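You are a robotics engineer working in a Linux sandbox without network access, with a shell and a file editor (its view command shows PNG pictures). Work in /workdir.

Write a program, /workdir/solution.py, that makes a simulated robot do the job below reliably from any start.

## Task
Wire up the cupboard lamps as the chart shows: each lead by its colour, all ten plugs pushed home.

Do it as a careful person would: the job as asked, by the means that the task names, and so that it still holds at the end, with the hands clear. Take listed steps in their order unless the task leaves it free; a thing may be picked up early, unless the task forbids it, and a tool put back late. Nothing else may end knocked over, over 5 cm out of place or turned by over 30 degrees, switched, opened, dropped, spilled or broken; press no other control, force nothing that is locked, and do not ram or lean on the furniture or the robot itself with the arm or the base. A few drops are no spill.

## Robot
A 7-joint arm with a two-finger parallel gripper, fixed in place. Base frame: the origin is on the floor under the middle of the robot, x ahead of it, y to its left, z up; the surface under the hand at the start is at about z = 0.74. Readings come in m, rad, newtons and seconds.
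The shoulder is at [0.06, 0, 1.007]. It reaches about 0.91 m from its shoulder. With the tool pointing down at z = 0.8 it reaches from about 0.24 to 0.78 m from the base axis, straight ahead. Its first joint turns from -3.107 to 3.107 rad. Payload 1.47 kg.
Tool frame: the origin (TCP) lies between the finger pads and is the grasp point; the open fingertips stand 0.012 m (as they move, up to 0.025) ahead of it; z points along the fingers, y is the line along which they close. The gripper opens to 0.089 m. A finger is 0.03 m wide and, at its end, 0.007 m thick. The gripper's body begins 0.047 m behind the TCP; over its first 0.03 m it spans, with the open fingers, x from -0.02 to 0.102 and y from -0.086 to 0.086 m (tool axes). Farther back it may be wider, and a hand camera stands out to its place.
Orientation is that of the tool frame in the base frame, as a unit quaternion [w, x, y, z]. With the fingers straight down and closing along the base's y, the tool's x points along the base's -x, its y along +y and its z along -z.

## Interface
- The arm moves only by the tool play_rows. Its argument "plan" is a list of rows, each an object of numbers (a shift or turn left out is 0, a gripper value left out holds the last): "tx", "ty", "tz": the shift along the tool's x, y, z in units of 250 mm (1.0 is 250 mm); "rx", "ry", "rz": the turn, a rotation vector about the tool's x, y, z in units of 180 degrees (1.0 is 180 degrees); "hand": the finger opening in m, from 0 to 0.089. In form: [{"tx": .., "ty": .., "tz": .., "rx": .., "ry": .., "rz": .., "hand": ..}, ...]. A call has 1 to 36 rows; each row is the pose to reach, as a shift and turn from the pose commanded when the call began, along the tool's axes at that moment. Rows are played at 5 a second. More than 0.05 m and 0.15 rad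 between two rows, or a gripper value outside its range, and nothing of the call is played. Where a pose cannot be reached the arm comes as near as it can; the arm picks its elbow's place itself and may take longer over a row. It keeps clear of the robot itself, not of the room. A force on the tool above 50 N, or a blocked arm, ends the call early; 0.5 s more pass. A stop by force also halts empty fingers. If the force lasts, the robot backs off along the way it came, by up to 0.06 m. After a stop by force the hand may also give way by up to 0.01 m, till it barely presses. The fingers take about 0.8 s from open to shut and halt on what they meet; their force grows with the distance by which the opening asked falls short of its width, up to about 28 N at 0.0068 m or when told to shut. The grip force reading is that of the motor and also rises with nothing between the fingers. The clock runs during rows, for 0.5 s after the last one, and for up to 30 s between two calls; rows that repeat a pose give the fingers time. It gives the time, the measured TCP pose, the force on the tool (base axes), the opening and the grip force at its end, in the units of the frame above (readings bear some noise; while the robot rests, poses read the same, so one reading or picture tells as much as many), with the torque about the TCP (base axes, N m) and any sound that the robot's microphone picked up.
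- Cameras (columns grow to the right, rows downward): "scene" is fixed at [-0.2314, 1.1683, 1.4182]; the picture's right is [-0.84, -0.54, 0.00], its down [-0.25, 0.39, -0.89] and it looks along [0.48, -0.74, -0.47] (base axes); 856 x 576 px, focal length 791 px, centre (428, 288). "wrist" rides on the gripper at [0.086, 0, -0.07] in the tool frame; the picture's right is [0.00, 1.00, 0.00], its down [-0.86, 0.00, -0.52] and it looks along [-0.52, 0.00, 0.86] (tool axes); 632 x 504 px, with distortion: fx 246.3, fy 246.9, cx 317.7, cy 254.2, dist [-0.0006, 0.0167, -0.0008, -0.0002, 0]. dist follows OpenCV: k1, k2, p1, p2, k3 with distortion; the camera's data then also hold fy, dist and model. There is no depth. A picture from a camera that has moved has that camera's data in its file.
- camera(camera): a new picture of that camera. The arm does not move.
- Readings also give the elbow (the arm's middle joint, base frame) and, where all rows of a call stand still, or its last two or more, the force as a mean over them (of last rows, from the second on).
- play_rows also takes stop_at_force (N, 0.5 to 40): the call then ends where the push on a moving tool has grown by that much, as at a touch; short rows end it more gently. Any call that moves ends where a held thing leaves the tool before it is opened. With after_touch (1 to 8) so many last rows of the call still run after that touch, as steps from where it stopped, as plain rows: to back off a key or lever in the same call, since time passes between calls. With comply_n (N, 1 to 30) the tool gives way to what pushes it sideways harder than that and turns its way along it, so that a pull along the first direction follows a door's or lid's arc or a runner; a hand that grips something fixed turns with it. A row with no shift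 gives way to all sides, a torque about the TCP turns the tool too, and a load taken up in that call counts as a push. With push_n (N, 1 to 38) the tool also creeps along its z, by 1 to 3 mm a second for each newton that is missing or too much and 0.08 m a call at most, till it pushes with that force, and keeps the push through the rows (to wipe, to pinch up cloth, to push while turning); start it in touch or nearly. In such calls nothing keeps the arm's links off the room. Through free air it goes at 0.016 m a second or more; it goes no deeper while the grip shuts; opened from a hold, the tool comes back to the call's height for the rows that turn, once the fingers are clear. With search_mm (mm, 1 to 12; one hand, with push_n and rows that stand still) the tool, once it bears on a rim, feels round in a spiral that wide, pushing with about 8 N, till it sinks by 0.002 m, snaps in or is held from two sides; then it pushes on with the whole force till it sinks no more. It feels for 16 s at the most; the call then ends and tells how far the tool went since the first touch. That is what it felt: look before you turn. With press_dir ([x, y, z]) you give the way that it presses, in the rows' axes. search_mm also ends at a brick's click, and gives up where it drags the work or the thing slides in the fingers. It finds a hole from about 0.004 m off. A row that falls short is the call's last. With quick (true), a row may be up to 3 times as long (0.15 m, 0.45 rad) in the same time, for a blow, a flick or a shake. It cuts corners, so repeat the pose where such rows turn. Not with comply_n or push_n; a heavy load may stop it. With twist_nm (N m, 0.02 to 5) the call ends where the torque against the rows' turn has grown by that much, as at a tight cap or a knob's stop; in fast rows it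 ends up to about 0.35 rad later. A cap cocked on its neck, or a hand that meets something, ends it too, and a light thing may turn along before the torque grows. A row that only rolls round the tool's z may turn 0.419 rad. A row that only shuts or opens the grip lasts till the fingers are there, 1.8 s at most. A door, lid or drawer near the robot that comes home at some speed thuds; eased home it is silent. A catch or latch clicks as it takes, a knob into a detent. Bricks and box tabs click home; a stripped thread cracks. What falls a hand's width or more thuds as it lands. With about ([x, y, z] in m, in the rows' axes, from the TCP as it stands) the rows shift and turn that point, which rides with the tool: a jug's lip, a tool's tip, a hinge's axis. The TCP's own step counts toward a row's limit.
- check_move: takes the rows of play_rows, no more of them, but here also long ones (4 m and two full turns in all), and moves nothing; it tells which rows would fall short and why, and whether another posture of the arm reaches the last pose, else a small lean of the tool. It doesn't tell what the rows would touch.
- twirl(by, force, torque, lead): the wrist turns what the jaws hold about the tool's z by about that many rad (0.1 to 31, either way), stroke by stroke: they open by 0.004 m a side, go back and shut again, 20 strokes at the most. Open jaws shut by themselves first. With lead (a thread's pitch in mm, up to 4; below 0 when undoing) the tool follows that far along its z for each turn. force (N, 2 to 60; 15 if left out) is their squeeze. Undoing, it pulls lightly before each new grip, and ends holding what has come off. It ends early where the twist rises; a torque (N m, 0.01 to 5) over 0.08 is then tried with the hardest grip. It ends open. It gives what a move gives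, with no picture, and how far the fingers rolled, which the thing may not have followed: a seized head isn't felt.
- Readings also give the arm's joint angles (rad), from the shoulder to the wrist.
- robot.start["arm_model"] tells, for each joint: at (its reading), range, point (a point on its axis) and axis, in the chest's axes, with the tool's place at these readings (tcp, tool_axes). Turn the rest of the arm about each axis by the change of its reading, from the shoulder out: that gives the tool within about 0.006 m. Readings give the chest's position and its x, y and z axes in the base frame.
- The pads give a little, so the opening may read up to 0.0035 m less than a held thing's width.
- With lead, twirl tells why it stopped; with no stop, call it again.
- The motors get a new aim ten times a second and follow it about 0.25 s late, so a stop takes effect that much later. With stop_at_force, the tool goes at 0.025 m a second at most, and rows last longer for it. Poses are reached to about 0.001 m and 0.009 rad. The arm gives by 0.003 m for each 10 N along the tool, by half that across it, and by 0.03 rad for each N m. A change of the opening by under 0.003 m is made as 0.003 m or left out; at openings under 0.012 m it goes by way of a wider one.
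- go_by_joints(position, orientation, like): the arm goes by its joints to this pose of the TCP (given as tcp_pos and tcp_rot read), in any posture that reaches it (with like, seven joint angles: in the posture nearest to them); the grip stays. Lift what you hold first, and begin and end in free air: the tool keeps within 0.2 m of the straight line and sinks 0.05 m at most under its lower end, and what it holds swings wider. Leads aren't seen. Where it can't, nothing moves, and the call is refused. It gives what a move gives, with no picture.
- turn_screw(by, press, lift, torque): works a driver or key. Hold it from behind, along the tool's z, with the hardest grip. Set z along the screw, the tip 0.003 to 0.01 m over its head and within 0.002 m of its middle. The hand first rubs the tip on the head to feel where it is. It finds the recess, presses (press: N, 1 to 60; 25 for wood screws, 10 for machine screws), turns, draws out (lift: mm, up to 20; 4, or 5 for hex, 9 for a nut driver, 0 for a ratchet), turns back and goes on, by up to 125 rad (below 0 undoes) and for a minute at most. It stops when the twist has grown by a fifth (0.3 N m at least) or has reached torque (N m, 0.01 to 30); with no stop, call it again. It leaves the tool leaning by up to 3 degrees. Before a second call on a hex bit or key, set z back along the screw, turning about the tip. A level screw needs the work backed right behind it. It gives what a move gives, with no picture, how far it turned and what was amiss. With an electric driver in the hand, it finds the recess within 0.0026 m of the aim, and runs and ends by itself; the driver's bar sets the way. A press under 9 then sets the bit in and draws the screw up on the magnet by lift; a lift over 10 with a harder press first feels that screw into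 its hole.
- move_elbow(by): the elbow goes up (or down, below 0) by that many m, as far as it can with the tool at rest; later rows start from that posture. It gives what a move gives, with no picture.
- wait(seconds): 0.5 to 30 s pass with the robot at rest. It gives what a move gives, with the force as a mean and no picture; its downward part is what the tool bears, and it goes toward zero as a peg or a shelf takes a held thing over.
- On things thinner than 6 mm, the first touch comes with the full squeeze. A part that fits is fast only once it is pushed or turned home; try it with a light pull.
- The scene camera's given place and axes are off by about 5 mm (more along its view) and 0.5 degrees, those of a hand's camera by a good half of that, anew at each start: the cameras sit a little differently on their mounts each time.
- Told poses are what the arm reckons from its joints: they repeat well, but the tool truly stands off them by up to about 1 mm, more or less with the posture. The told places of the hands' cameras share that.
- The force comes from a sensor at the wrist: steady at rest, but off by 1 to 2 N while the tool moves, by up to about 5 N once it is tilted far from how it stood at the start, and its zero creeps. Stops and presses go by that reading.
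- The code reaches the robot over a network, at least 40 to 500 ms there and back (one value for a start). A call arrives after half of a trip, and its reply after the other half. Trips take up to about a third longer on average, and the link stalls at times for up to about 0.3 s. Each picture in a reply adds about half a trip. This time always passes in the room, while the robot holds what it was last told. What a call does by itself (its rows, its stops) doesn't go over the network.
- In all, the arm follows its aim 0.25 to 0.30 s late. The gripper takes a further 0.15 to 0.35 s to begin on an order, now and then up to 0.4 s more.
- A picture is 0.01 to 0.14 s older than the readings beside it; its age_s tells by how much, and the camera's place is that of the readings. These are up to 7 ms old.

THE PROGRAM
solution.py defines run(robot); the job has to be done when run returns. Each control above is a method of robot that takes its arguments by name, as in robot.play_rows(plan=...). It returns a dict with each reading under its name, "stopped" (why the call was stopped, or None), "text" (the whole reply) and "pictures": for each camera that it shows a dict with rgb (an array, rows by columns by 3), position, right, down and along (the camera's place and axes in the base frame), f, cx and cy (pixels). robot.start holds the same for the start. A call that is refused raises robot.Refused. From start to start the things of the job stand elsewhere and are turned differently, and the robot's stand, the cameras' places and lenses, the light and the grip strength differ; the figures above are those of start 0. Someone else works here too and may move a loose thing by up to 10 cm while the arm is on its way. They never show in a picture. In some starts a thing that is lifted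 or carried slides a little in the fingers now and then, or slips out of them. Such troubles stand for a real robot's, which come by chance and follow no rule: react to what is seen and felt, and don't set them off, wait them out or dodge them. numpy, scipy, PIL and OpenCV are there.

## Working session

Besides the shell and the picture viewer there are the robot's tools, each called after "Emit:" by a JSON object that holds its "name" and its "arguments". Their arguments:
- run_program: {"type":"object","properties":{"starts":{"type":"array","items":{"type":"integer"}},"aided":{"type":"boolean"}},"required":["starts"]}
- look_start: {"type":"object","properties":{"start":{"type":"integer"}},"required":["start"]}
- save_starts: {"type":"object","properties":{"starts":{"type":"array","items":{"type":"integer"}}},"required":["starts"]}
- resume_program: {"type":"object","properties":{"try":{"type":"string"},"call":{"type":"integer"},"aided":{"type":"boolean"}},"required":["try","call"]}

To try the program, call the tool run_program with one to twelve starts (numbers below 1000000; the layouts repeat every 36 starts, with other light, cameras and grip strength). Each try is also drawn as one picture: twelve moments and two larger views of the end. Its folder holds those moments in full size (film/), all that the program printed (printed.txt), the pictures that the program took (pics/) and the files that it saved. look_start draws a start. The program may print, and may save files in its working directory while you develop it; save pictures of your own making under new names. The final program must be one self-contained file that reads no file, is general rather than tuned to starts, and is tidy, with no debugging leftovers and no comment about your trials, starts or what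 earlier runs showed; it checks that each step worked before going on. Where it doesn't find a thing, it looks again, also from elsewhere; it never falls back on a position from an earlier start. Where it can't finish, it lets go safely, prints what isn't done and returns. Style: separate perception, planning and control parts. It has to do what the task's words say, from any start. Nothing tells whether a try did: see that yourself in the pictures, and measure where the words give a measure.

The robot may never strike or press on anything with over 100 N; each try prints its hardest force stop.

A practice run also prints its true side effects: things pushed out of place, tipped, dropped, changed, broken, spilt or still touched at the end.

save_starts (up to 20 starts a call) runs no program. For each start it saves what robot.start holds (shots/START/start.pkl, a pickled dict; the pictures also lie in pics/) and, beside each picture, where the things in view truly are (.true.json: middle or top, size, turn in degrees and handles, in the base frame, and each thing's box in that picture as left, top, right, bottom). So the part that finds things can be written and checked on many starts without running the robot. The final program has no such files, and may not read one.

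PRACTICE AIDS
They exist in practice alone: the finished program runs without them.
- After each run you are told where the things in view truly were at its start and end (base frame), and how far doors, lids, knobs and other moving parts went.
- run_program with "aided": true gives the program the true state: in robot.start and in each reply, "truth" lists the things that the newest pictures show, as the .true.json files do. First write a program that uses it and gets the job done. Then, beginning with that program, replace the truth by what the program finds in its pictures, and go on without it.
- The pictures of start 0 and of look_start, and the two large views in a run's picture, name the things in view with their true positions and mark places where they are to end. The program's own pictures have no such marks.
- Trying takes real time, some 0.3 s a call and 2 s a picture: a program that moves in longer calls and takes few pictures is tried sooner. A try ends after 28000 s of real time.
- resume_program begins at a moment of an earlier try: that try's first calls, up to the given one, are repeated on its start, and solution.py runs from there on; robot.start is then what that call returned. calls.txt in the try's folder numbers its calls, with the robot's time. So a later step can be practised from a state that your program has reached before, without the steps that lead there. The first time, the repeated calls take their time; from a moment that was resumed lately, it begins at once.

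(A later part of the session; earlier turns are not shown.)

View /workdir/v/sd0.png

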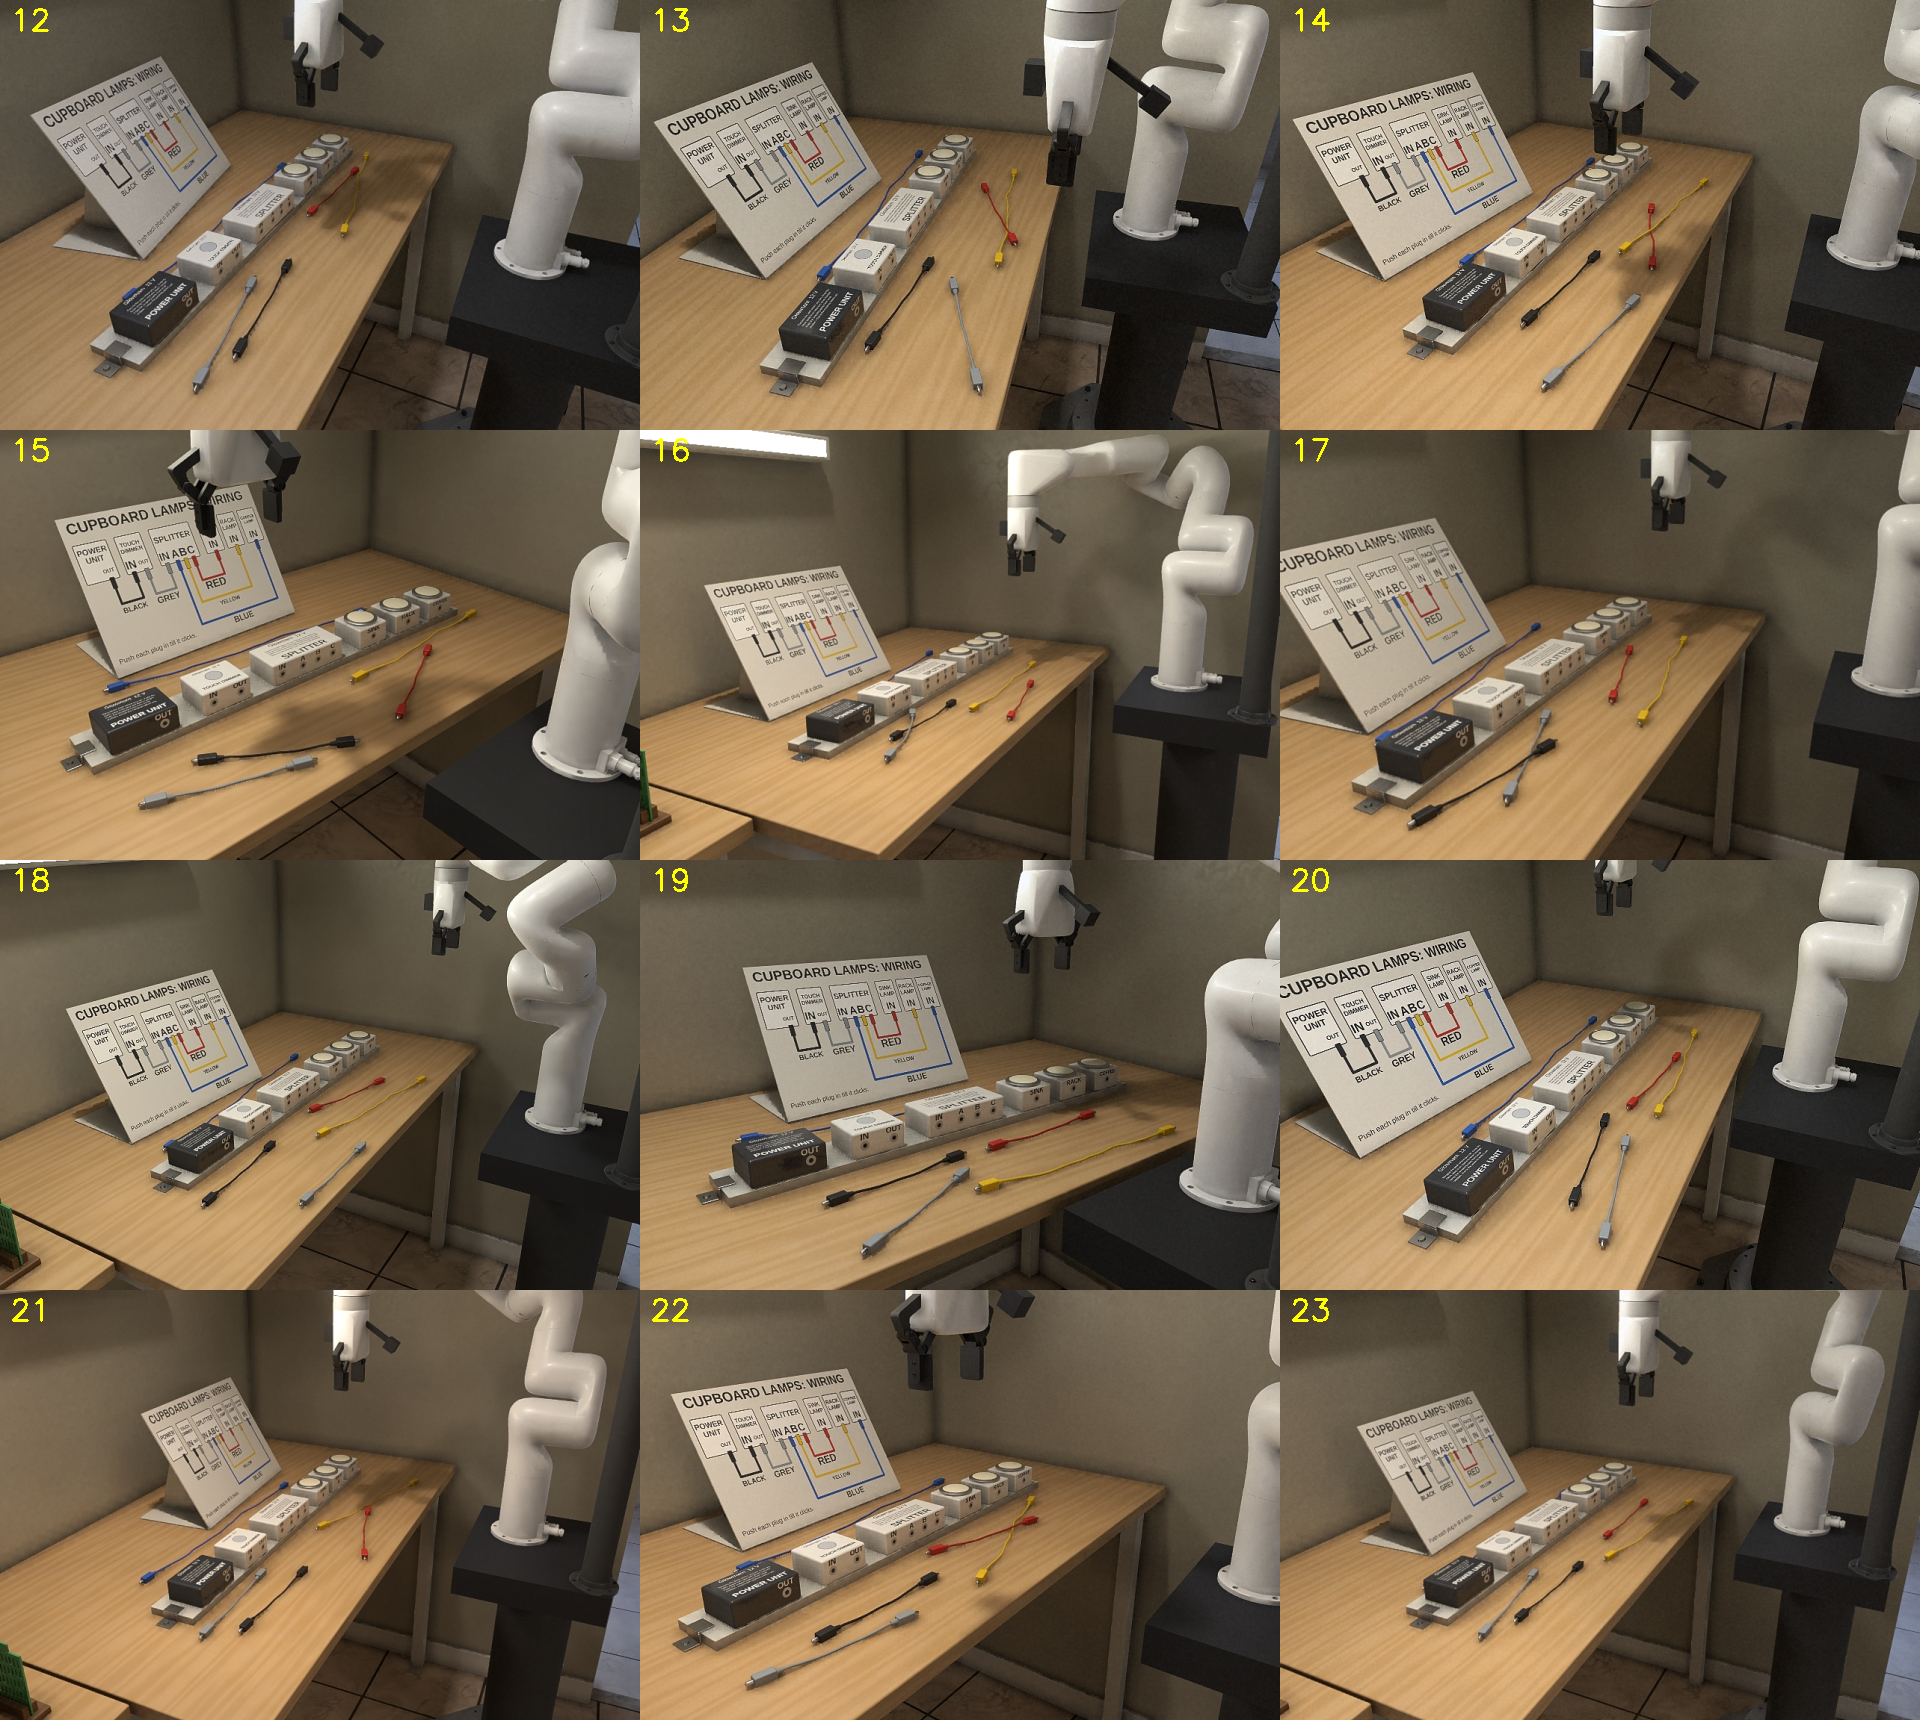

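View /workdir/v/sd1.png

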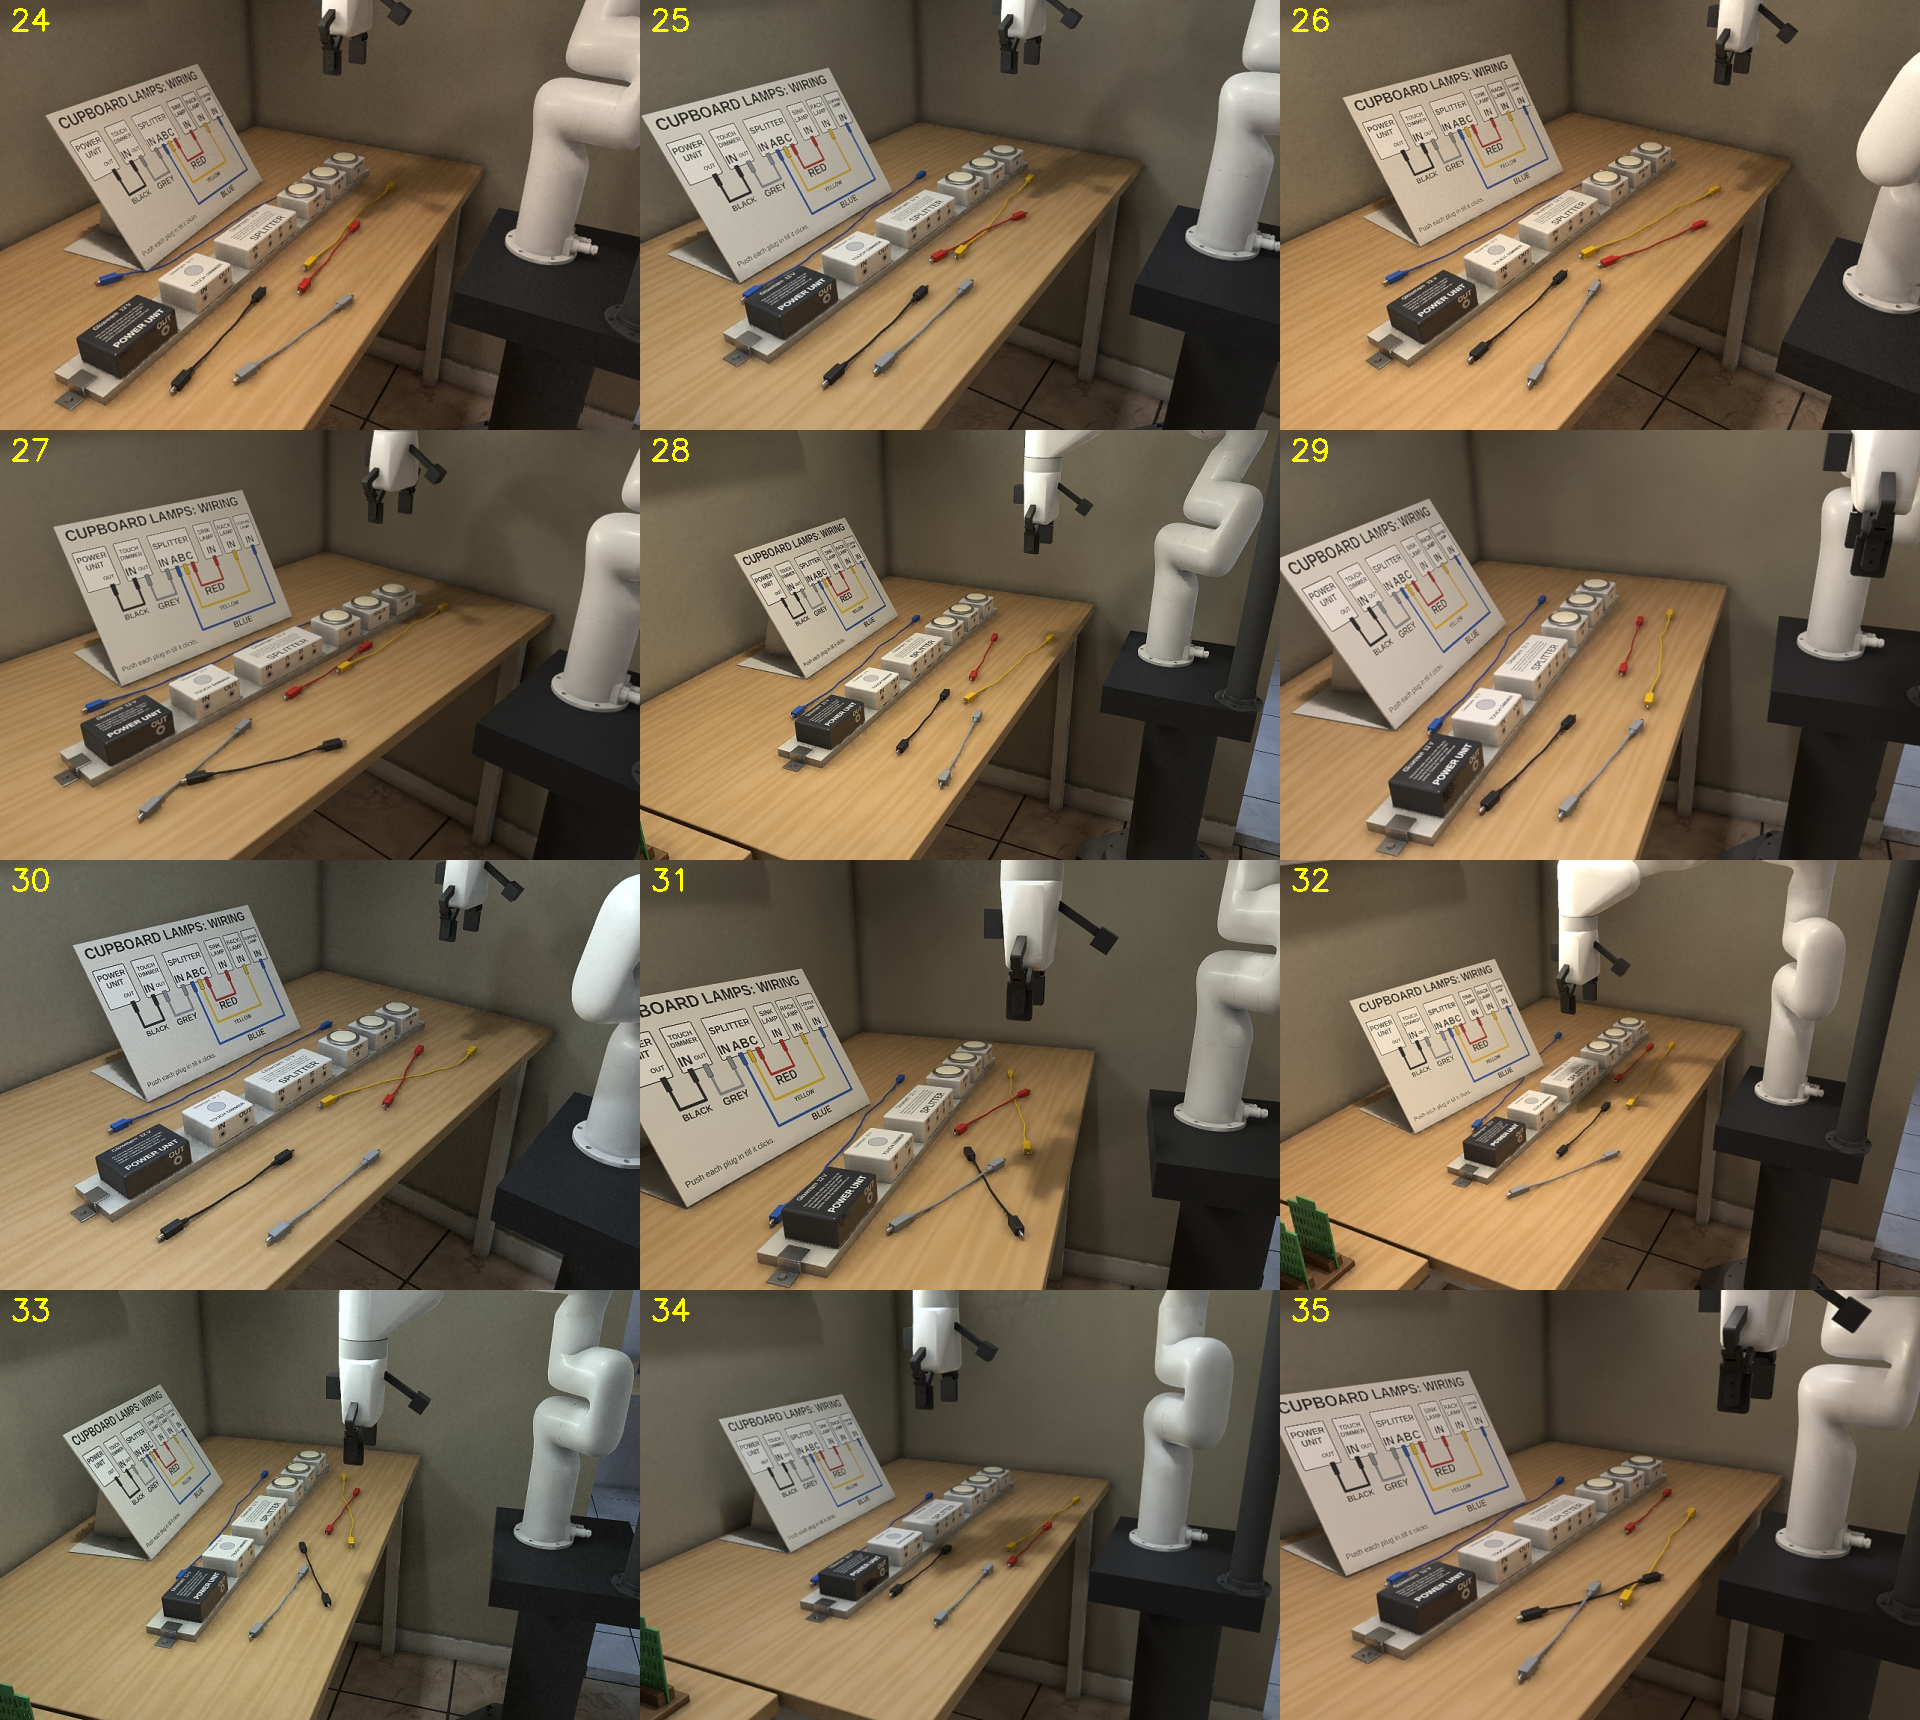

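```bash
cd /workdir; python3 -c "
import json, numpy as np
for s in range(36):
    th={}
    for c in ('scene','wrist'):
        for t in json.load(open(f'shots/{s}/pics/000_{c}.true.json'))['things']:
            th[(t['name'],tuple(t['centre']))]=t
    out=[]
    for col in ('black','grey','red','yellow','blue'):
        ps=sorted([k[1] for k in th if k[0]==col+' plug'],key=lambda p:-p[1])
        out.append(col[:3]+' '+' '.join('%.2f,%.2f'%p[:2]+('' if p[2]<.7475 else '^') for p in ps))
    ch=[t for k,t in th.items() if k[0]=='wiring chart'][0]
    print(s,' | '.join(out),'ch',ch['centre'][:2],ch['yaw'], set(k[0] for k in th if 'plug' not in k[0] and 'lead' not in k[0] and 'chart' not in k[0]) or '')
"
python3 -c "
import pickle, cv2, numpy as np
d=pickle.load(open('shots/19/start.pkl','rb'))
im=d['pictures']['scene']['rgb'][:,:,::-1]
cv2.imwrite('v/a.png',cv2.resize(im[260:540,60:720],None,fx=2.7,fy=2.7,interpolation=cv2.INTER_CUBIC))
"
```

```text
0 bla 0.32,0.45 0.24,0.27 | gre 0.25,0.52 0.32,0.33 | red 0.33,0.16 0.36,-0.06 | yel 0.37,0.22 0.38,-0.15 | blu 0.68,0.45 0.57,-0.08 ch [0.735, 0.169] -100.0 Traceback (most recent call last):
  File "<string>", line 12, in <module>
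    ch=[t for k,t in th.items() if k[0]=='wiring chart'][0]
       ~~~~~~~~~~~~~~~~~~~~~~~~~~~~~~~~~~~~~~~~~~~~~~~~~^^^
IndexError: list index out of range
```

View /workdir/v/a.png

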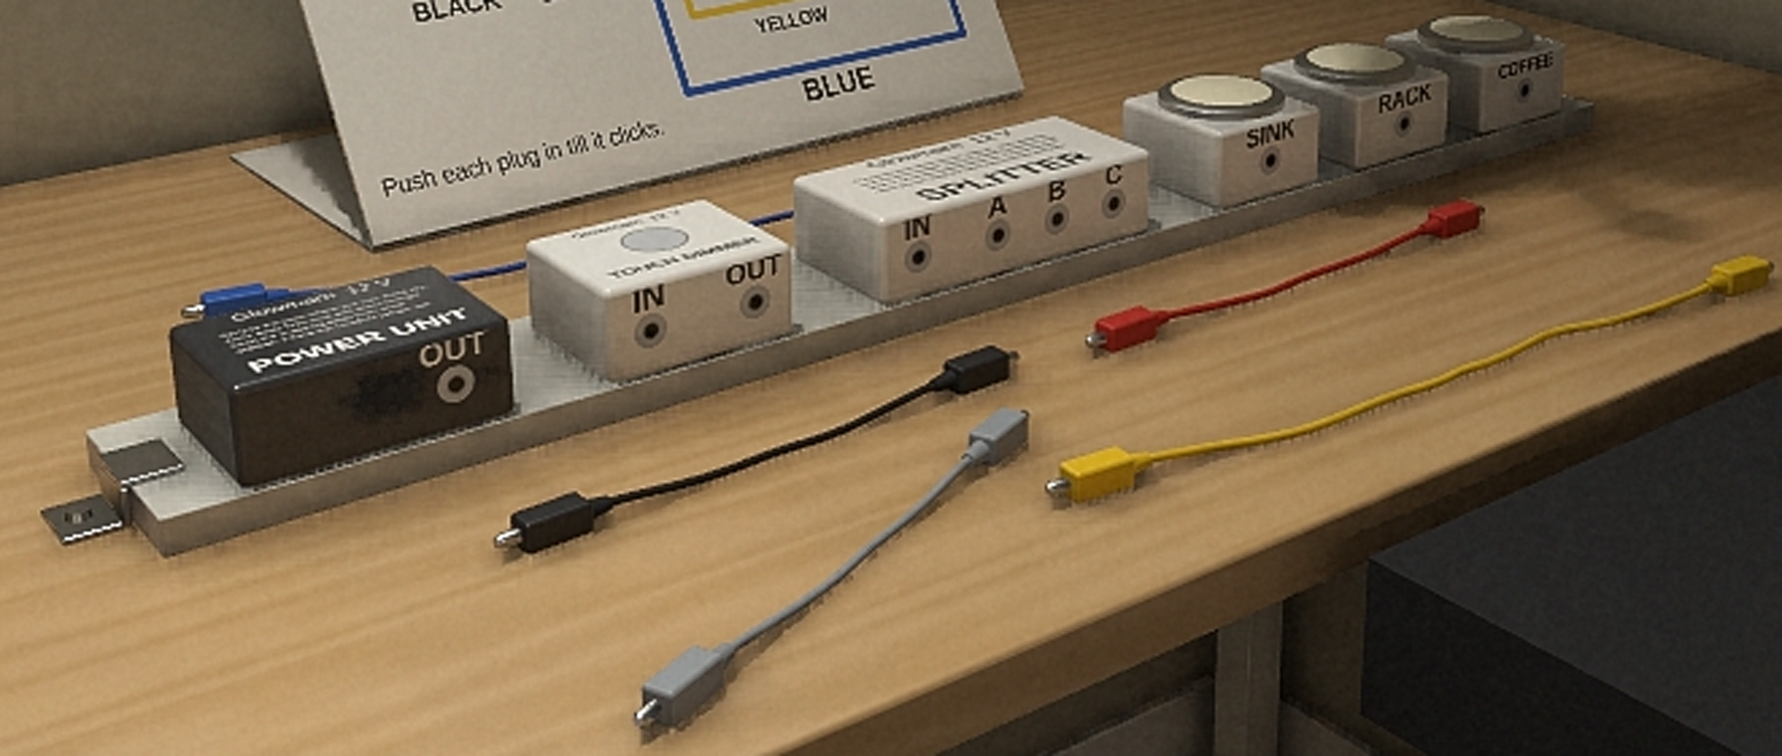

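```bash
cd /workdir; python3 -c "
import json, numpy as np
for s in range(36):
    th={}
    for c in ('scene','wrist'):
        for t in json.load(open(f'shots/{s}/pics/000_{c}.true.json'))['things']:
            th[(t['name'],tuple(t['centre']))]=t
    out=[]
    for col in ('black','grey','red','yellow','blue'):
        ps=sorted([k[1] for k in th if k[0]==col+' plug'],key=lambda p:-p[1])
        out.append(col[:3]+' '+' '.join('%.2f,%.2f'%p[:2]+('' if p[2]<.7475 else '^') for p in ps))
    ch=[(t['centre'][:2],t['yaw']) for k,t in th.items() if k[0]=='wiring chart']
    print(s,'|'.join(out),ch, set(k[0] for k in th if 'plug' not in k[0] and 'lead' not in k[0] and 'chart' not in k[0]) or '')
"

```

```text
0 bla 0.32,0.45 0.24,0.27|gre 0.25,0.52 0.32,0.33|red 0.33,0.16 0.36,-0.06|yel 0.37,0.22 0.38,-0.15|blu 0.68,0.45 0.57,-0.08 [([0.735, 0.169], -100.0)] 
1 bla 0.40,0.65 0.47,0.46|gre 0.49,0.63 0.40,0.45|red 0.45,0.31 0.49,0.09|yel 0.50,0.21 0.47,-0.16|blu 0.68,0.54 0.72,-0.01 [] 
2 bla 0.32,0.55 0.29,0.34|gre 0.43,0.62 0.35,0.44|red 0.37,0.19 0.44,-0.02|yel 0.30,0.24 0.39,-0.12|blu 0.61,0.56 0.69,0.03 [] 
3 bla 0.46,0.51 0.43,0.31|gre 0.42,0.63 0.34,0.44|red 0.47,0.17 0.46,-0.05|yel 0.41,0.38 0.43,0.01|blu 0.67,0.50 0.66,-0.05 [] 
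4 bla 0.36,0.59 0.34,0.39|gre 0.23,0.48 0.25,0.28|red 0.35,0.18 0.26,-0.01|yel 0.36,0.28 0.32,-0.09|blu 0.55,0.48 0.56,-0.07 [] 
5 bla 0.57,0.59 0.59,0.39|gre 0.51,0.46 0.44,0.27|red 0.53,0.27 0.53,0.04|yel 0.51,0.34 0.51,-0.03|blu 0.76,0.48 0.84,-0.06 [] 
6 bla 0.39,0.54 0.38,0.33|gre 0.30,0.51 0.34,0.31|red 0.34,0.21 0.37,-0.01|yel 0.23,0.26 0.26,-0.12|blu 0.57,0.53 0.62,-0.02 [] 
7 bla 0.45,0.47 0.54,0.29|gre 0.58,0.57 0.47,0.40|red 0.60,0.12 0.57,-0.10|yel 0.55,0.15 0.52,-0.22|blu 0.80,0.43 0.77,-0.11 [] 
8 bla 0.44,0.47 0.49,0.27|gre 0.37,0.56 0.40,0.36|red 0.47,0.23 0.45,0.00|yel 0.44,0.38 0.48,0.01|blu 0.73,0.42 0.69,-0.12 [] 
9 bla 0.47,0.42 0.56,0.24|gre 0.55,0.53 0.59,0.33|red 0.56,0.16 0.57,-0.07|yel 0.50,0.16 0.58,-0.20|blu 0.76,0.35 0.81,-0.19 [] 
10 bla 0.42,0.43 0.40,0.23|gre 0.36,0.45 0.31,0.25|red 0.39,0.07 0.41,-0.15|yel 0.46,0.24 0.45,-0.13|blu 0.61,0.47 0.60,-0.08 [] 
11 bla 0.40,0.61 0.50,0.43|gre 0.48,0.64 0.43,0.44|red 0.52,0.20 0.41,0.01|yel 0.45,0.30 0.50,-0.07|blu 0.76,0.43 [] 
12 bla 0.43,0.41 0.46,0.21|gre 0.45,0.48 0.49,0.28|red 0.50,0.02 0.48,-0.21|yel 0.41,0.06 0.49,-0.31|blu 0.65,0.39 0.66,-0.15 [([0.838, 0.114], -79.0)] 
13 bla 0.45,0.46 0.43,0.26|gre 0.29,0.49 0.37,0.31|red 0.30,0.14 0.41,-0.06|yel 0.32,0.21 0.36,-0.16|blu 0.60,0.33 0.62,-0.21 [] 
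14 bla 0.52,0.44 0.51,0.24|gre 0.43,0.54 0.39,0.34|red 0.40,0.21 0.48,0.01|yel 0.47,0.19 0.42,-0.18|blu 0.71,0.35 0.73,-0.19 [] 
15 bla 0.40,0.42 0.30,0.24|gre 0.37,0.51 0.30,0.32|red 0.30,0.12 0.41,-0.08|yel 0.42,0.09 0.46,-0.28|blu 0.68,0.44 0.63,-0.10 [] 
16 bla 0.48,0.58 0.47,0.37|gre 0.44,0.65 0.51,0.47|red 0.33,0.39 0.37,0.17|yel 0.42,0.38 0.43,0.00|blu 0.66,0.56 0.73,0.02 [] 
17 bla 0.55,0.66 0.50,0.46|gre 0.48,0.58 0.55,0.38|red 0.48,0.27 0.54,0.06|yel 0.41,0.32 0.46,-0.05|blu 0.73,0.55 0.80,0.01 [] 
18 bla 0.52,0.61 0.54,0.41|gre 0.38,0.53 0.38,0.33|red 0.55,0.22 0.48,0.00|yel 0.47,0.31 0.39,-0.06|blu 0.71,0.51 0.76,-0.04 [] 
19 bla 0.36,0.44 0.37,0.23|gre 0.23,0.45 0.31,0.27|red 0.36,0.15 0.37,-0.07|yel 0.26,0.26 0.23,-0.12|blu 0.64,0.46 0.55,-0.08 [([0.773, 0.171], -88.0)] 
20 bla 0.33,0.52 0.37,0.32|gre 0.26,0.57 0.31,0.37|red 0.34,0.25 0.33,0.03|yel 0.29,0.25 0.32,-0.12|blu 0.57,0.45 0.58,-0.10 [] 
21 bla 0.44,0.57 0.43,0.37|gre 0.49,0.61 0.51,0.41|red 0.34,0.25 0.41,0.04|yel 0.48,0.16 0.36,-0.20|blu 0.70,0.52 0.68,-0.03 [([0.828, 0.078], -85.0)] 
22 bla 0.49,0.50 0.48,0.30|gre 0.48,0.60 0.43,0.41|red 0.54,0.20 0.48,-0.01|yel 0.42,0.24 0.54,-0.11|blu 0.75,0.45 0.78,-0.10 [] 
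23 bla 0.43,0.63 0.43,0.42|gre 0.46,0.70 0.49,0.49|red 0.44,0.26 0.45,0.04|yel 0.39,0.35 0.34,-0.02|blu 0.65,0.61 0.66,0.07 [] 
24 bla 0.42,0.58 0.44,0.38|gre 0.35,0.53 0.31,0.33|red 0.38,0.32 0.40,0.10|yel 0.41,0.26 0.41,-0.12|blu 0.68,0.46 0.60,-0.07 [([0.763, 0.212], -85.0)] 
25 bla 0.44,0.63 0.45,0.43|gre 0.39,0.58 0.39,0.38|red 0.48,0.32 0.43,0.10|yel 0.46,0.28 0.49,-0.09|blu 0.67,0.56 0.73,0.02 [] 
26 bla 0.52,0.48 0.53,0.28|gre 0.42,0.47 0.46,0.27|red 0.48,0.19 0.40,-0.01|yel 0.53,0.19 0.44,-0.17|blu 0.76,0.44 0.70,-0.10 [] 
27 bla 0.38,0.60 0.29,0.42|gre 0.38,0.68 0.43,0.48|red 0.44,0.35 0.45,0.13|yel 0.43,0.22 0.45,-0.15|blu 0.66,0.60 0.62,0.06 [([0.775, 0.328], -91.0)] 
28 bla 0.43,0.60 0.45,0.40|gre 0.33,0.65 0.35,0.45|red 0.43,0.29 0.47,0.07|yel 0.40,0.39 0.34,0.02|blu 0.68,0.58 0.71,0.04 [] 
29 bla 0.50,0.62 0.46,0.42|gre 0.40,0.60 0.36,0.40|red 0.43,0.22 0.45,0.00|yel 0.36,0.32 0.40,-0.06|blu 0.66,0.49 0.70,-0.05 [] 
30 bla 0.45,0.57 0.44,0.36|gre 0.34,0.48 0.34,0.28|red 0.41,0.12 0.47,-0.09|yel 0.49,0.19 0.38,-0.16|blu 0.72,0.47 0.71,-0.07 [] 
31 bla 0.34,0.45 0.46,0.28|gre 0.49,0.49 0.40,0.31|red 0.49,0.20 0.42,-0.01|yel 0.37,0.23 0.47,-0.12|blu 0.65,0.52 0.70,-0.02 [] 
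32 bla 0.41,0.45 0.41,0.25|gre 0.41,0.60 0.32,0.43|red 0.44,0.10 0.44,-0.12|yel 0.36,0.21 0.39,-0.16|blu 0.62,0.44 0.72,-0.09 [([0.777, 0.303], -99.0)] 
33 bla 0.45,0.38 0.56,0.21|gre 0.54,0.50 0.52,0.30|red 0.52,0.11 0.51,-0.11|yel 0.46,0.16 0.57,-0.20|blu 0.75,0.38 0.79,-0.16 [] 
34 bla 0.45,0.44 0.45,0.24|gre 0.34,0.50 0.34,0.30|red 0.31,0.24 0.30,0.02|yel 0.34,0.17 0.29,-0.20|blu 0.61,0.46 0.65,-0.08 [] 
35 bla 0.35,0.45 0.25,0.27|gre 0.28,0.55 0.31,0.35|red 0.37,0.11 0.39,-0.12|yel 0.26,0.35 0.30,-0.02|blu 0.59,0.47 0.64,-0.07 [] 
```

```bash
mkdir -p /workdir/dev; cd /workdir; cat > dev/base0.py <<'EOF'
import time, pickle
import numpy as np
from scipy.spatial.transform import Rotation as Rot

def quat_R(q):
    return Rot.from_quat([q[1], q[2], q[3], q[0]]).as_matrix()

def tool_R(yaw, pitch=0.0, roll=0.0):
    """Fingers down, tool -x along yaw; pitch>0 leans fingers forward."""
    D = np.diag([-1.0, 1.0, -1.0])
    return Rot.from_euler('ZXY', [yaw, roll, -pitch]).as_matrix() @ D

class Arm:
    def __init__(s, robot):
        s.r = robot; s.take(robot.start); s.log = []
    def take(s, o):
        s.o = o; s.p = np.array(o['tcp_pos']); s.R = quat_R(o['tcp_rot']); return o
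    def rows(s, p, R, step=0.04, astep=0.12, hand=None):
        d = s.R.T @ (np.array(p) - s.p); rv = Rot.from_matrix(s.R.T @ R).as_rotvec()
        n = int(max(1, np.ceil(np.linalg.norm(d) / step), np.ceil(np.linalg.norm(rv) / astep)))
        out = []
        for i in range(1, n + 1):
            a = d * i / n / 0.25; b = rv * i / n / np.pi
            r = dict(tx=a[0], ty=a[1], tz=a[2], rx=b[0], ry=b[1], rz=b[2])
            if hand is not None: r['hand'] = hand
            out.append({k: float(v) for k, v in r.items()})
        return out
    def go(s, p, R, step=0.04, astep=0.12, hand=None, hold=0, **kw):
        rows = s.rows(p, R, step, astep, hand)
        rows += [rows[-1]] * hold
        t = time.time()
        o = s.take(s.r.play_rows(plan=rows, **kw))
        print('go', np.round(p, 4), 'err', np.round((s.p - p) * 1000, 1), np.round(Rot.from_matrix(R.T @ s.R).as_rotvec(), 3), 'F', o['ft_force'], 'w', o['width'], o['finger_force'], 'clk', o['clock'], 'stop', o['stopped'], 'real %.1f' % (time.time() - t), list(o['pictures']))
        return o
    def pic(s, cam='wrist'):
        t = time.time()
        o = s.take(s.r.camera(camera=cam))
        print('pic real %.1f' % (time.time() - t), o['clock'])
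        s.log.append({k: v for k, v in o.items()})
        return o
    def save(s):
        pickle.dump(s.log, open('log.pkl', 'wb'))
EOF
cat dev/base0.py > solution.py; cat >> solution.py <<'EOF'
def run(robot):
    a = Arm(robot)
    print(robot.start.keys())
    o = a.go([0.40, 0.05, 0.87], tool_R(0))
    print(o['text']); print(o.keys())
    o = a.pic(); print(o['text'])
    for y in (-0.08, 0.05, 0.18, 0.31, 0.44):
        a.go([0.40, y, 0.81], tool_R(0), hold=1); a.pic()
    for y in (0.40, 0.2, 0.0):
        a.go([0.38, y, 0.84], tool_R(0.5, 0.3), hold=1); a.pic()
    for y in (0.0, 0.2, 0.4):
        a.go([0.38, y, 0.84], tool_R(-0.5, 0.3), hold=1); a.pic()
    a.go([0.325, 0.161, 0.83], tool_R(0.), hold=1); a.pic()
    a.go([0.325, 0.161, 0.80], tool_R(np.radians(100)), hold=1, hand=0.03); a.pic()
    print(robot.check_move(plan=a.rows([0.85, 0.161, 0.80], tool_R(0), step=0.2, astep=1))['text'])
    a.go([0.325, 0.161, 0.775], tool_R(np.radians(100)), hold=1, hand=0.03); a.pic(); a.pic('scene')
    a.save()
EOF
```

```text
(no output)
```

Emit:
{"name": "run_program", "arguments": {"starts": [0], "aided": true}}

```text
start 0: the program crashed; ended at 2 s after 2 calls; force stops 0; side effects: none; picture: runs/003_start0/film.png
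truly, at the start (base frame, m): black lead middle [0.28, 0.359, 0.745]; black plug middle [0.32, 0.453, 0.747], turned -113.0 degrees; black plug middle [0.24, 0.266, 0.746], turned 156.0 degrees; grey lead middle [0.288, 0.427, 0.743]; grey plug middle [0.254, 0.523, 0.746], turned -63.0 degrees; grey plug middle [0.321, 0.33, 0.746], turned 133.0 degrees; red lead middle [0.345, 0.051, 0.743]; red plug middle [0.325, 0.161, 0.746], turned -99.0 degrees; red plug middle [0.357, -0.06, 0.746], turned -80.0 degrees; yellow lead middle [0.376, 0.033, 0.743]; yellow plug middle [0.374, 0.219, 0.746], turned -171.0 degrees; yellow plug middle [0.375, -0.154, 0.746], turned -131.0 degrees; blue lead middle [0.622, 0.186, 0.742]; blue plug middle [0.677, 0.452, 0.746], turned -180.0 degrees; blue plug middle [0.567, -0.08, 0.746], turned -153.0 degrees; wiring chart middle [0.735, 0.169, 0.873], turned -100.0 degrees
truly, at the end (base frame, m): black lead middle [0.28, 0.359, 0.745]; black plug middle [0.32, 0.453, 0.747], turned -113.0 degrees; black plug middle [0.24, 0.266, 0.746], turned 156.0 degrees; grey lead middle [0.288, 0.427, 0.743]; grey plug middle [0.254, 0.523, 0.746], turned -63.0 degrees; grey plug middle [0.321, 0.33, 0.746], turned 133.0 degrees; red lead middle [0.345, 0.051, 0.743]; red plug middle [0.325, 0.161, 0.746], turned -99.0 degrees; red plug middle [0.357, -0.06, 0.746], turned -80.0 degrees; yellow lead middle [0.376, 0.033, 0.743]; yellow plug middle [0.374, 0.219, 0.746], turned -171.0 degrees; yellow plug middle [0.375, -0.154, 0.746], turned -131.0 degrees; blue lead middle [0.622, 0.186, 0.742]; blue plug middle [0.677, 0.452, 0.746], turned -180.0 degrees; blue plug middle [0.567, -0.08, 0.746], turned -153.0 degrees; wiring chart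 middle [0.735, 0.169, 0.873], turned -100.0 degrees
dict_keys(['stopped', 'text', 'clock', 'tcp_pos', 'tcp_rot', 'ft_force', 'moment', 'width', 'finger_force', 'joint angles', 'elbow', 'chest position', 'chest axes', 'truth', 'pictures', 'arm_model'])
go [0.4  0.05 0.87] err [-0.8 -0.4 -0.2] [0.002 0.002 0.   ] F [0.0, -0.1, 0.3] w 0.0887 0.0 clk 1.6 stop None real 0.9 []
clock: 1.6
tcp_pos: [0.3992, 0.0496, 0.8698]
tcp_rot: [-0.001, 0.0, 1.0, -0.001]
ft_force: [0.0, -0.1, 0.3]
moment: [0.02, 0.01, 0.0]
width: 0.0887
finger_force: 0.0
joint angles: [1.44, -0.852, -1.227, 2.562, -0.89, 1.147, -2.302]
elbow: [0.082, -0.2129, 1.2131]
joints allow a turn about the tool's z of: [5.934, -0.873]
chest position: [-0.0, 0.0001, 1.0071]
chest axes: [[1.0, 0.0, 0.0], [0.0, 1.0, 0.0], [0.0, 0.0, 1.0]]
dict_keys(['stopped', 'text', 'clock', 'tcp_pos', 'tcp_rot', 'ft_force', 'moment', 'width', 'finger_force', 'joint angles', 'elbow', "joints allow a turn about the tool's z of", 'chest position', 'chest axes', 'truth', 'pictures'])
Traceback (most recent call last):
  File "solution.py", line 48, in run
    o = a.pic(); print(o['text'])
  File "solution.py", line 37, in pic
    o = s.take(s.r.camera(camera=cam))
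  File "solution.py", line 17, in take
    s.o = o; s.p = np.array(o['tcp_pos']); s.R = quat_R(o['tcp_rot']); return o
                            ~^^^^^^^^^^^
KeyError: 'tcp_pos'
```

```bash
cd /workdir; python3 - <<'EOF'
s=open('dev/base0.py').read()
s=s.replace("o = s.take(s.r.camera(camera=cam))","o = s.r.camera(camera=cam); o['state']=s.o").replace(", o['clock'])\n        s.log", ", o.keys())\n        s.log")
open('dev/base0.py','w').write(s)
t=open('solution.py').read()
open('solution.py','w').write(s+t[t.index('def run('):])
EOF
```

```text
(no output)
```

Emit:
{"name": "run_program", "arguments": {"starts": [0], "aided": true}}

```text
start 0: the program ran to its end; ended at 31 s after 32 calls; force stops 0; side effects: none; picture: runs/004_start0/film.png
truly, at the start (base frame, m): black lead middle [0.28, 0.359, 0.745]; black plug middle [0.32, 0.453, 0.747], turned -113.0 degrees; black plug middle [0.24, 0.266, 0.746], turned 156.0 degrees; grey lead middle [0.288, 0.427, 0.743]; grey plug middle [0.254, 0.523, 0.746], turned -63.0 degrees; grey plug middle [0.321, 0.33, 0.746], turned 133.0 degrees; red lead middle [0.345, 0.051, 0.743]; red plug middle [0.325, 0.161, 0.746], turned -99.0 degrees; red plug middle [0.357, -0.06, 0.746], turned -80.0 degrees; yellow lead middle [0.376, 0.033, 0.743]; yellow plug middle [0.374, 0.219, 0.746], turned -171.0 degrees; yellow plug middle [0.375, -0.154, 0.746], turned -131.0 degrees; blue lead middle [0.622, 0.186, 0.742]; blue plug middle [0.677, 0.452, 0.746], turned -180.0 degrees; blue plug middle [0.567, -0.08, 0.746], turned -153.0 degrees; wiring chart middle [0.735, 0.169, 0.873], turned -100.0 degrees
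truly, at the end (base frame, m): black lead middle [0.28, 0.359, 0.745]; black plug middle [0.32, 0.453, 0.747], turned -113.0 degrees; black plug middle [0.24, 0.266, 0.746], turned 156.0 degrees; grey lead middle [0.288, 0.427, 0.743]; grey plug middle [0.254, 0.523, 0.746], turned -63.0 degrees; grey plug middle [0.321, 0.33, 0.746], turned 133.0 degrees; red lead middle [0.345, 0.051, 0.743]; red plug middle [0.325, 0.161, 0.746], turned -99.0 degrees; red plug middle [0.357, -0.06, 0.746], turned -80.0 degrees; yellow lead middle [0.376, 0.033, 0.743]; yellow plug middle [0.374, 0.219, 0.746], turned -171.0 degrees; yellow plug middle [0.375, -0.154, 0.746], turned -131.0 degrees; blue lead middle [0.622, 0.186, 0.742]; blue plug middle [0.677, 0.452, 0.746], turned -180.0 degrees; blue plug middle [0.567, -0.08, 0.746], turned -153.0 degrees; wiring chart middle [0.735, 0.169, 0.873], turned -100.0 degrees
.006 -0.002  0.002] F [0.1, -0.3, 0.3] w 0.0887 0.0 clk 8.8 stop None real 1.0 []
pic real 0.6 dict_keys(['stopped', 'text', 'taken', 'truth', 'pictures', 'state'])
go [0.4  0.44 0.81] err [-0.2 -0.2 -0.3] [ 0.002  0.002 -0.004] F [0.1, 0.0, 0.3] w 0.0887 0.0 clk 10.7 stop None real 1.0 []
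pic real 0.7 dict_keys(['stopped', 'text', 'taken', 'truth', 'pictures', 'state'])
go [0.38 0.4  0.84] err [-0.6 -0.8 -0.1] [ 0.003 -0.004 -0.001] F [0.5, 0.0, 0.0] w 0.0887 0.1 clk 12.7 stop None real 1.2 []
pic real 0.7 dict_keys(['stopped', 'text', 'taken', 'truth', 'pictures', 'state'])
go [0.38 0.2  0.84] err [-0.5  0.4 -0.2] [-0.007  0.004  0.005] F [0.3, 0.2, 0.2] w 0.0887 0.1 clk 14.8 stop None real 1.1 []
pic real 0.6 dict_keys(['stopped', 'text', 'taken', 'truth', 'pictures', 'state'])
go [0.38 0.   0.84] err [-0.7  0.1  0.5] [ 0.    -0.     0.001] F [0.3, 0.0, 0.3] w 0.0887 0.0 clk 17.0 stop None real 1.1 []
pic real 0.7 dict_keys(['stopped', 'text', 'taken', 'truth', 'pictures', 'state'])
go [0.38 0.   0.84] err [ 1.4 -0.   0.3] [-0.001 -0.004 -0.003] F [-0.2, -0.2, 0.2] w 0.0887 0.1 clk 19.9 stop None real 1.5 []
pic real 0.6 dict_keys(['stopped', 'text', 'taken', 'truth', 'pictures', 'state'])
go [0.38 0.2  0.84] err [-0.1  0.3  0.2] [0.004 0.001 0.   ] F [-0.1, 0.1, 0.1] w 0.0887 0.0 clk 22.1 stop None real 1.1 []
pic real 0.6 dict_keys(['stopped', 'text', 'taken', 'truth', 'pictures', 'state'])
go [0.38 0.4  0.84] err [0.5 0.6 0. ] [ 0.002 -0.001  0.   ] F [0.1, 0.0, 0.3] w 0.0887 0.2 clk 24.1 stop None real 1.0 []
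pic real 0.5 dict_keys(['stopped', 'text', 'taken', 'truth', 'pictures', 'state'])
go [0.325 0.161 0.83 ] err [-1.  -0.3 -1. ] [-0.008 -0.004  0.   ] F [0.3, 0.2, 0.3] w 0.0887 0.0 clk 26.5 stop None real 1.3 []
pic real 0.6 dict_keys(['stopped', 'text', 'taken', 'truth', 'pictures', 'state'])
go [0.325 0.161 0.8  ] err [-0.1 -0.2  4.4] [-0.002  0.001  0.316] F [0.0, 0.1, 0.5] w 0.0299 0.1 clk 30.0 stop None real 1.9 []
pic real 0.7 dict_keys(['stopped', 'text', 'taken', 'truth', 'pictures', 'state'])
would fall short: row 3 (row 3: joint 1 at its end (1 is at the shoulder); short by 0.09 m and 0.244 rad; no clear posture reaches the last pose from here)
go [0.325 0.161 0.775] err [ 0.  -0.5 28.6] [-0.002  0.001  0.301] F [0.1, 0.0, 0.3] w 0.0299 0.1 clk 31.1 stop None real 0.5 []
pic real 0.5 dict_keys(['stopped', 'text', 'taken', 'truth', 'pictures', 'state'])
pic real 0.5 dict_keys(['stopped', 'text', 'taken', 'truth', 'pictures', 'state'])
```

```bash
cd /workdir; ls runs/004_start0 runs/004_start0/pics | head -70; tail -8 runs/004_start0/calls.txt | cut -c1-300; python3 -c "
import pickle, cv2, numpy as np
L=pickle.load(open('runs/004_start0/log.pkl','rb'))
print(L[0]['text'],L[0]['taken'])
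for l in L[-3:]: print(l['state']['text'])
ims=[L[i]['pictures']['wrist']['rgb'][:,:,::-1] for i in (0,1,3,5,7,13)]
cv2.imwrite('v/a.png',np.vstack([np.hstack(ims[:3]),np.hstack(ims[3:])]))
"
```

```text
runs/004_start0:
calls.txt
film
film.png
log.pkl
pics
printed.txt
solution.py

runs/004_start0/pics:
000_scene.json
000_scene.png
000_wrist.json
000_wrist.png
002_wrist.json
002_wrist.png
004_wrist.json
004_wrist.png
007_wrist.json
007_wrist.png
009_wrist.json
009_wrist.png
011_wrist.json
011_wrist.png
014_wrist.json
014_wrist.png
016_wrist.json
016_wrist.png
018_wrist.json
018_wrist.png
021_wrist.json
021_wrist.png
023_wrist.json
023_wrist.png
026_wrist.json
026_wrist.png
028_wrist.json
028_wrist.png
030_wrist.json
030_wrist.png
033_wrist.json
033_wrist.png
036_wrist.json
036_wrist.png
037_scene.json
037_scene.png
25 26.5 s play_rows
26 26.7 s camera
27 30.0 s play_rows
28 30.1 s camera
29 30.3 s check_move
30 31.1 s play_rows
31 31.2 s camera
32 31.4 s camera
taken 
clock: 30.0
tcp_pos: [0.3249, 0.1608, 0.8044]
tcp_rot: [-0.001, -0.655, 0.755, 0.0]
ft_force: [0.0, 0.1, 0.5]
moment: [-0.01, -0.01, -0.01]
width: 0.0299
finger_force: 0.1
joint angles: [1.984, -1.655, -1.401, 2.669, -1.456, 1.723, -3.058]
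elbow: [0.225, -0.2471, 0.991]
out of reach, approached as far as the arm can: row 13 (row 13: joint 7 at its end (1 is at the shoulder); short by 0.001 m and 0.087 rad)
joints allow a turn about the tool's z of: [6.283, 0.0]
chest position: [-0.0, 0.0001, 1.0071]
chest axes: [[1.0, 0.0, 0.0], [0.0, 1.0, 0.0], [0.0, 0.0, 1.0]]
clock: 31.1
tcp_pos: [0.325, 0.1605, 0.8036]
tcp_rot: [-0.001, -0.661, 0.75, 0.0]
ft_force: [0.1, 0.0, 0.3]
moment: [0.0, 0.02, 0.01]
width: 0.0299
finger_force: 0.1
joint angles: [2.019, -1.841, -1.382, 2.667, -1.529, 1.899, -3.061]
elbow: [0.2301, -0.234, 0.938]
out of reach, approached as far as the arm can: row 1 (row 1: joint 7 at its end (1 is at the shoulder); short by 0.008 m and 0.087 rad)
joints allow a turn about the tool's z of: [6.109, 0.0]
chest position: [-0.0, 0.0001, 1.0071]
chest axes: [[1.0, 0.0, 0.0], [0.0, 1.0, 0.0], [0.0, 0.0, 1.0]]
clock: 31.1
tcp_pos: [0.325, 0.1605, 0.8036]
tcp_rot: [-0.001, -0.661, 0.75, 0.0]
ft_force: [0.1, 0.0, 0.3]
moment: [0.0, 0.02, 0.01]
width: 0.0299
finger_force: 0.1
joint angles: [2.019, -1.841, -1.382, 2.667, -1.529, 1.899, -3.061]
elbow: [0.2301, -0.234, 0.938]
out of reach, approached as far as the arm can: row 1 (row 1: joint 7 at its end (1 is at the shoulder); short by 0.008 m and 0.087 rad)
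joints allow a turn about the tool's z of: [6.109, 0.0]
chest position: [-0.0, 0.0001, 1.0071]
chest axes: [[1.0, 0.0, 0.0], [0.0, 1.0, 0.0], [0.0, 0.0, 1.0]]
```

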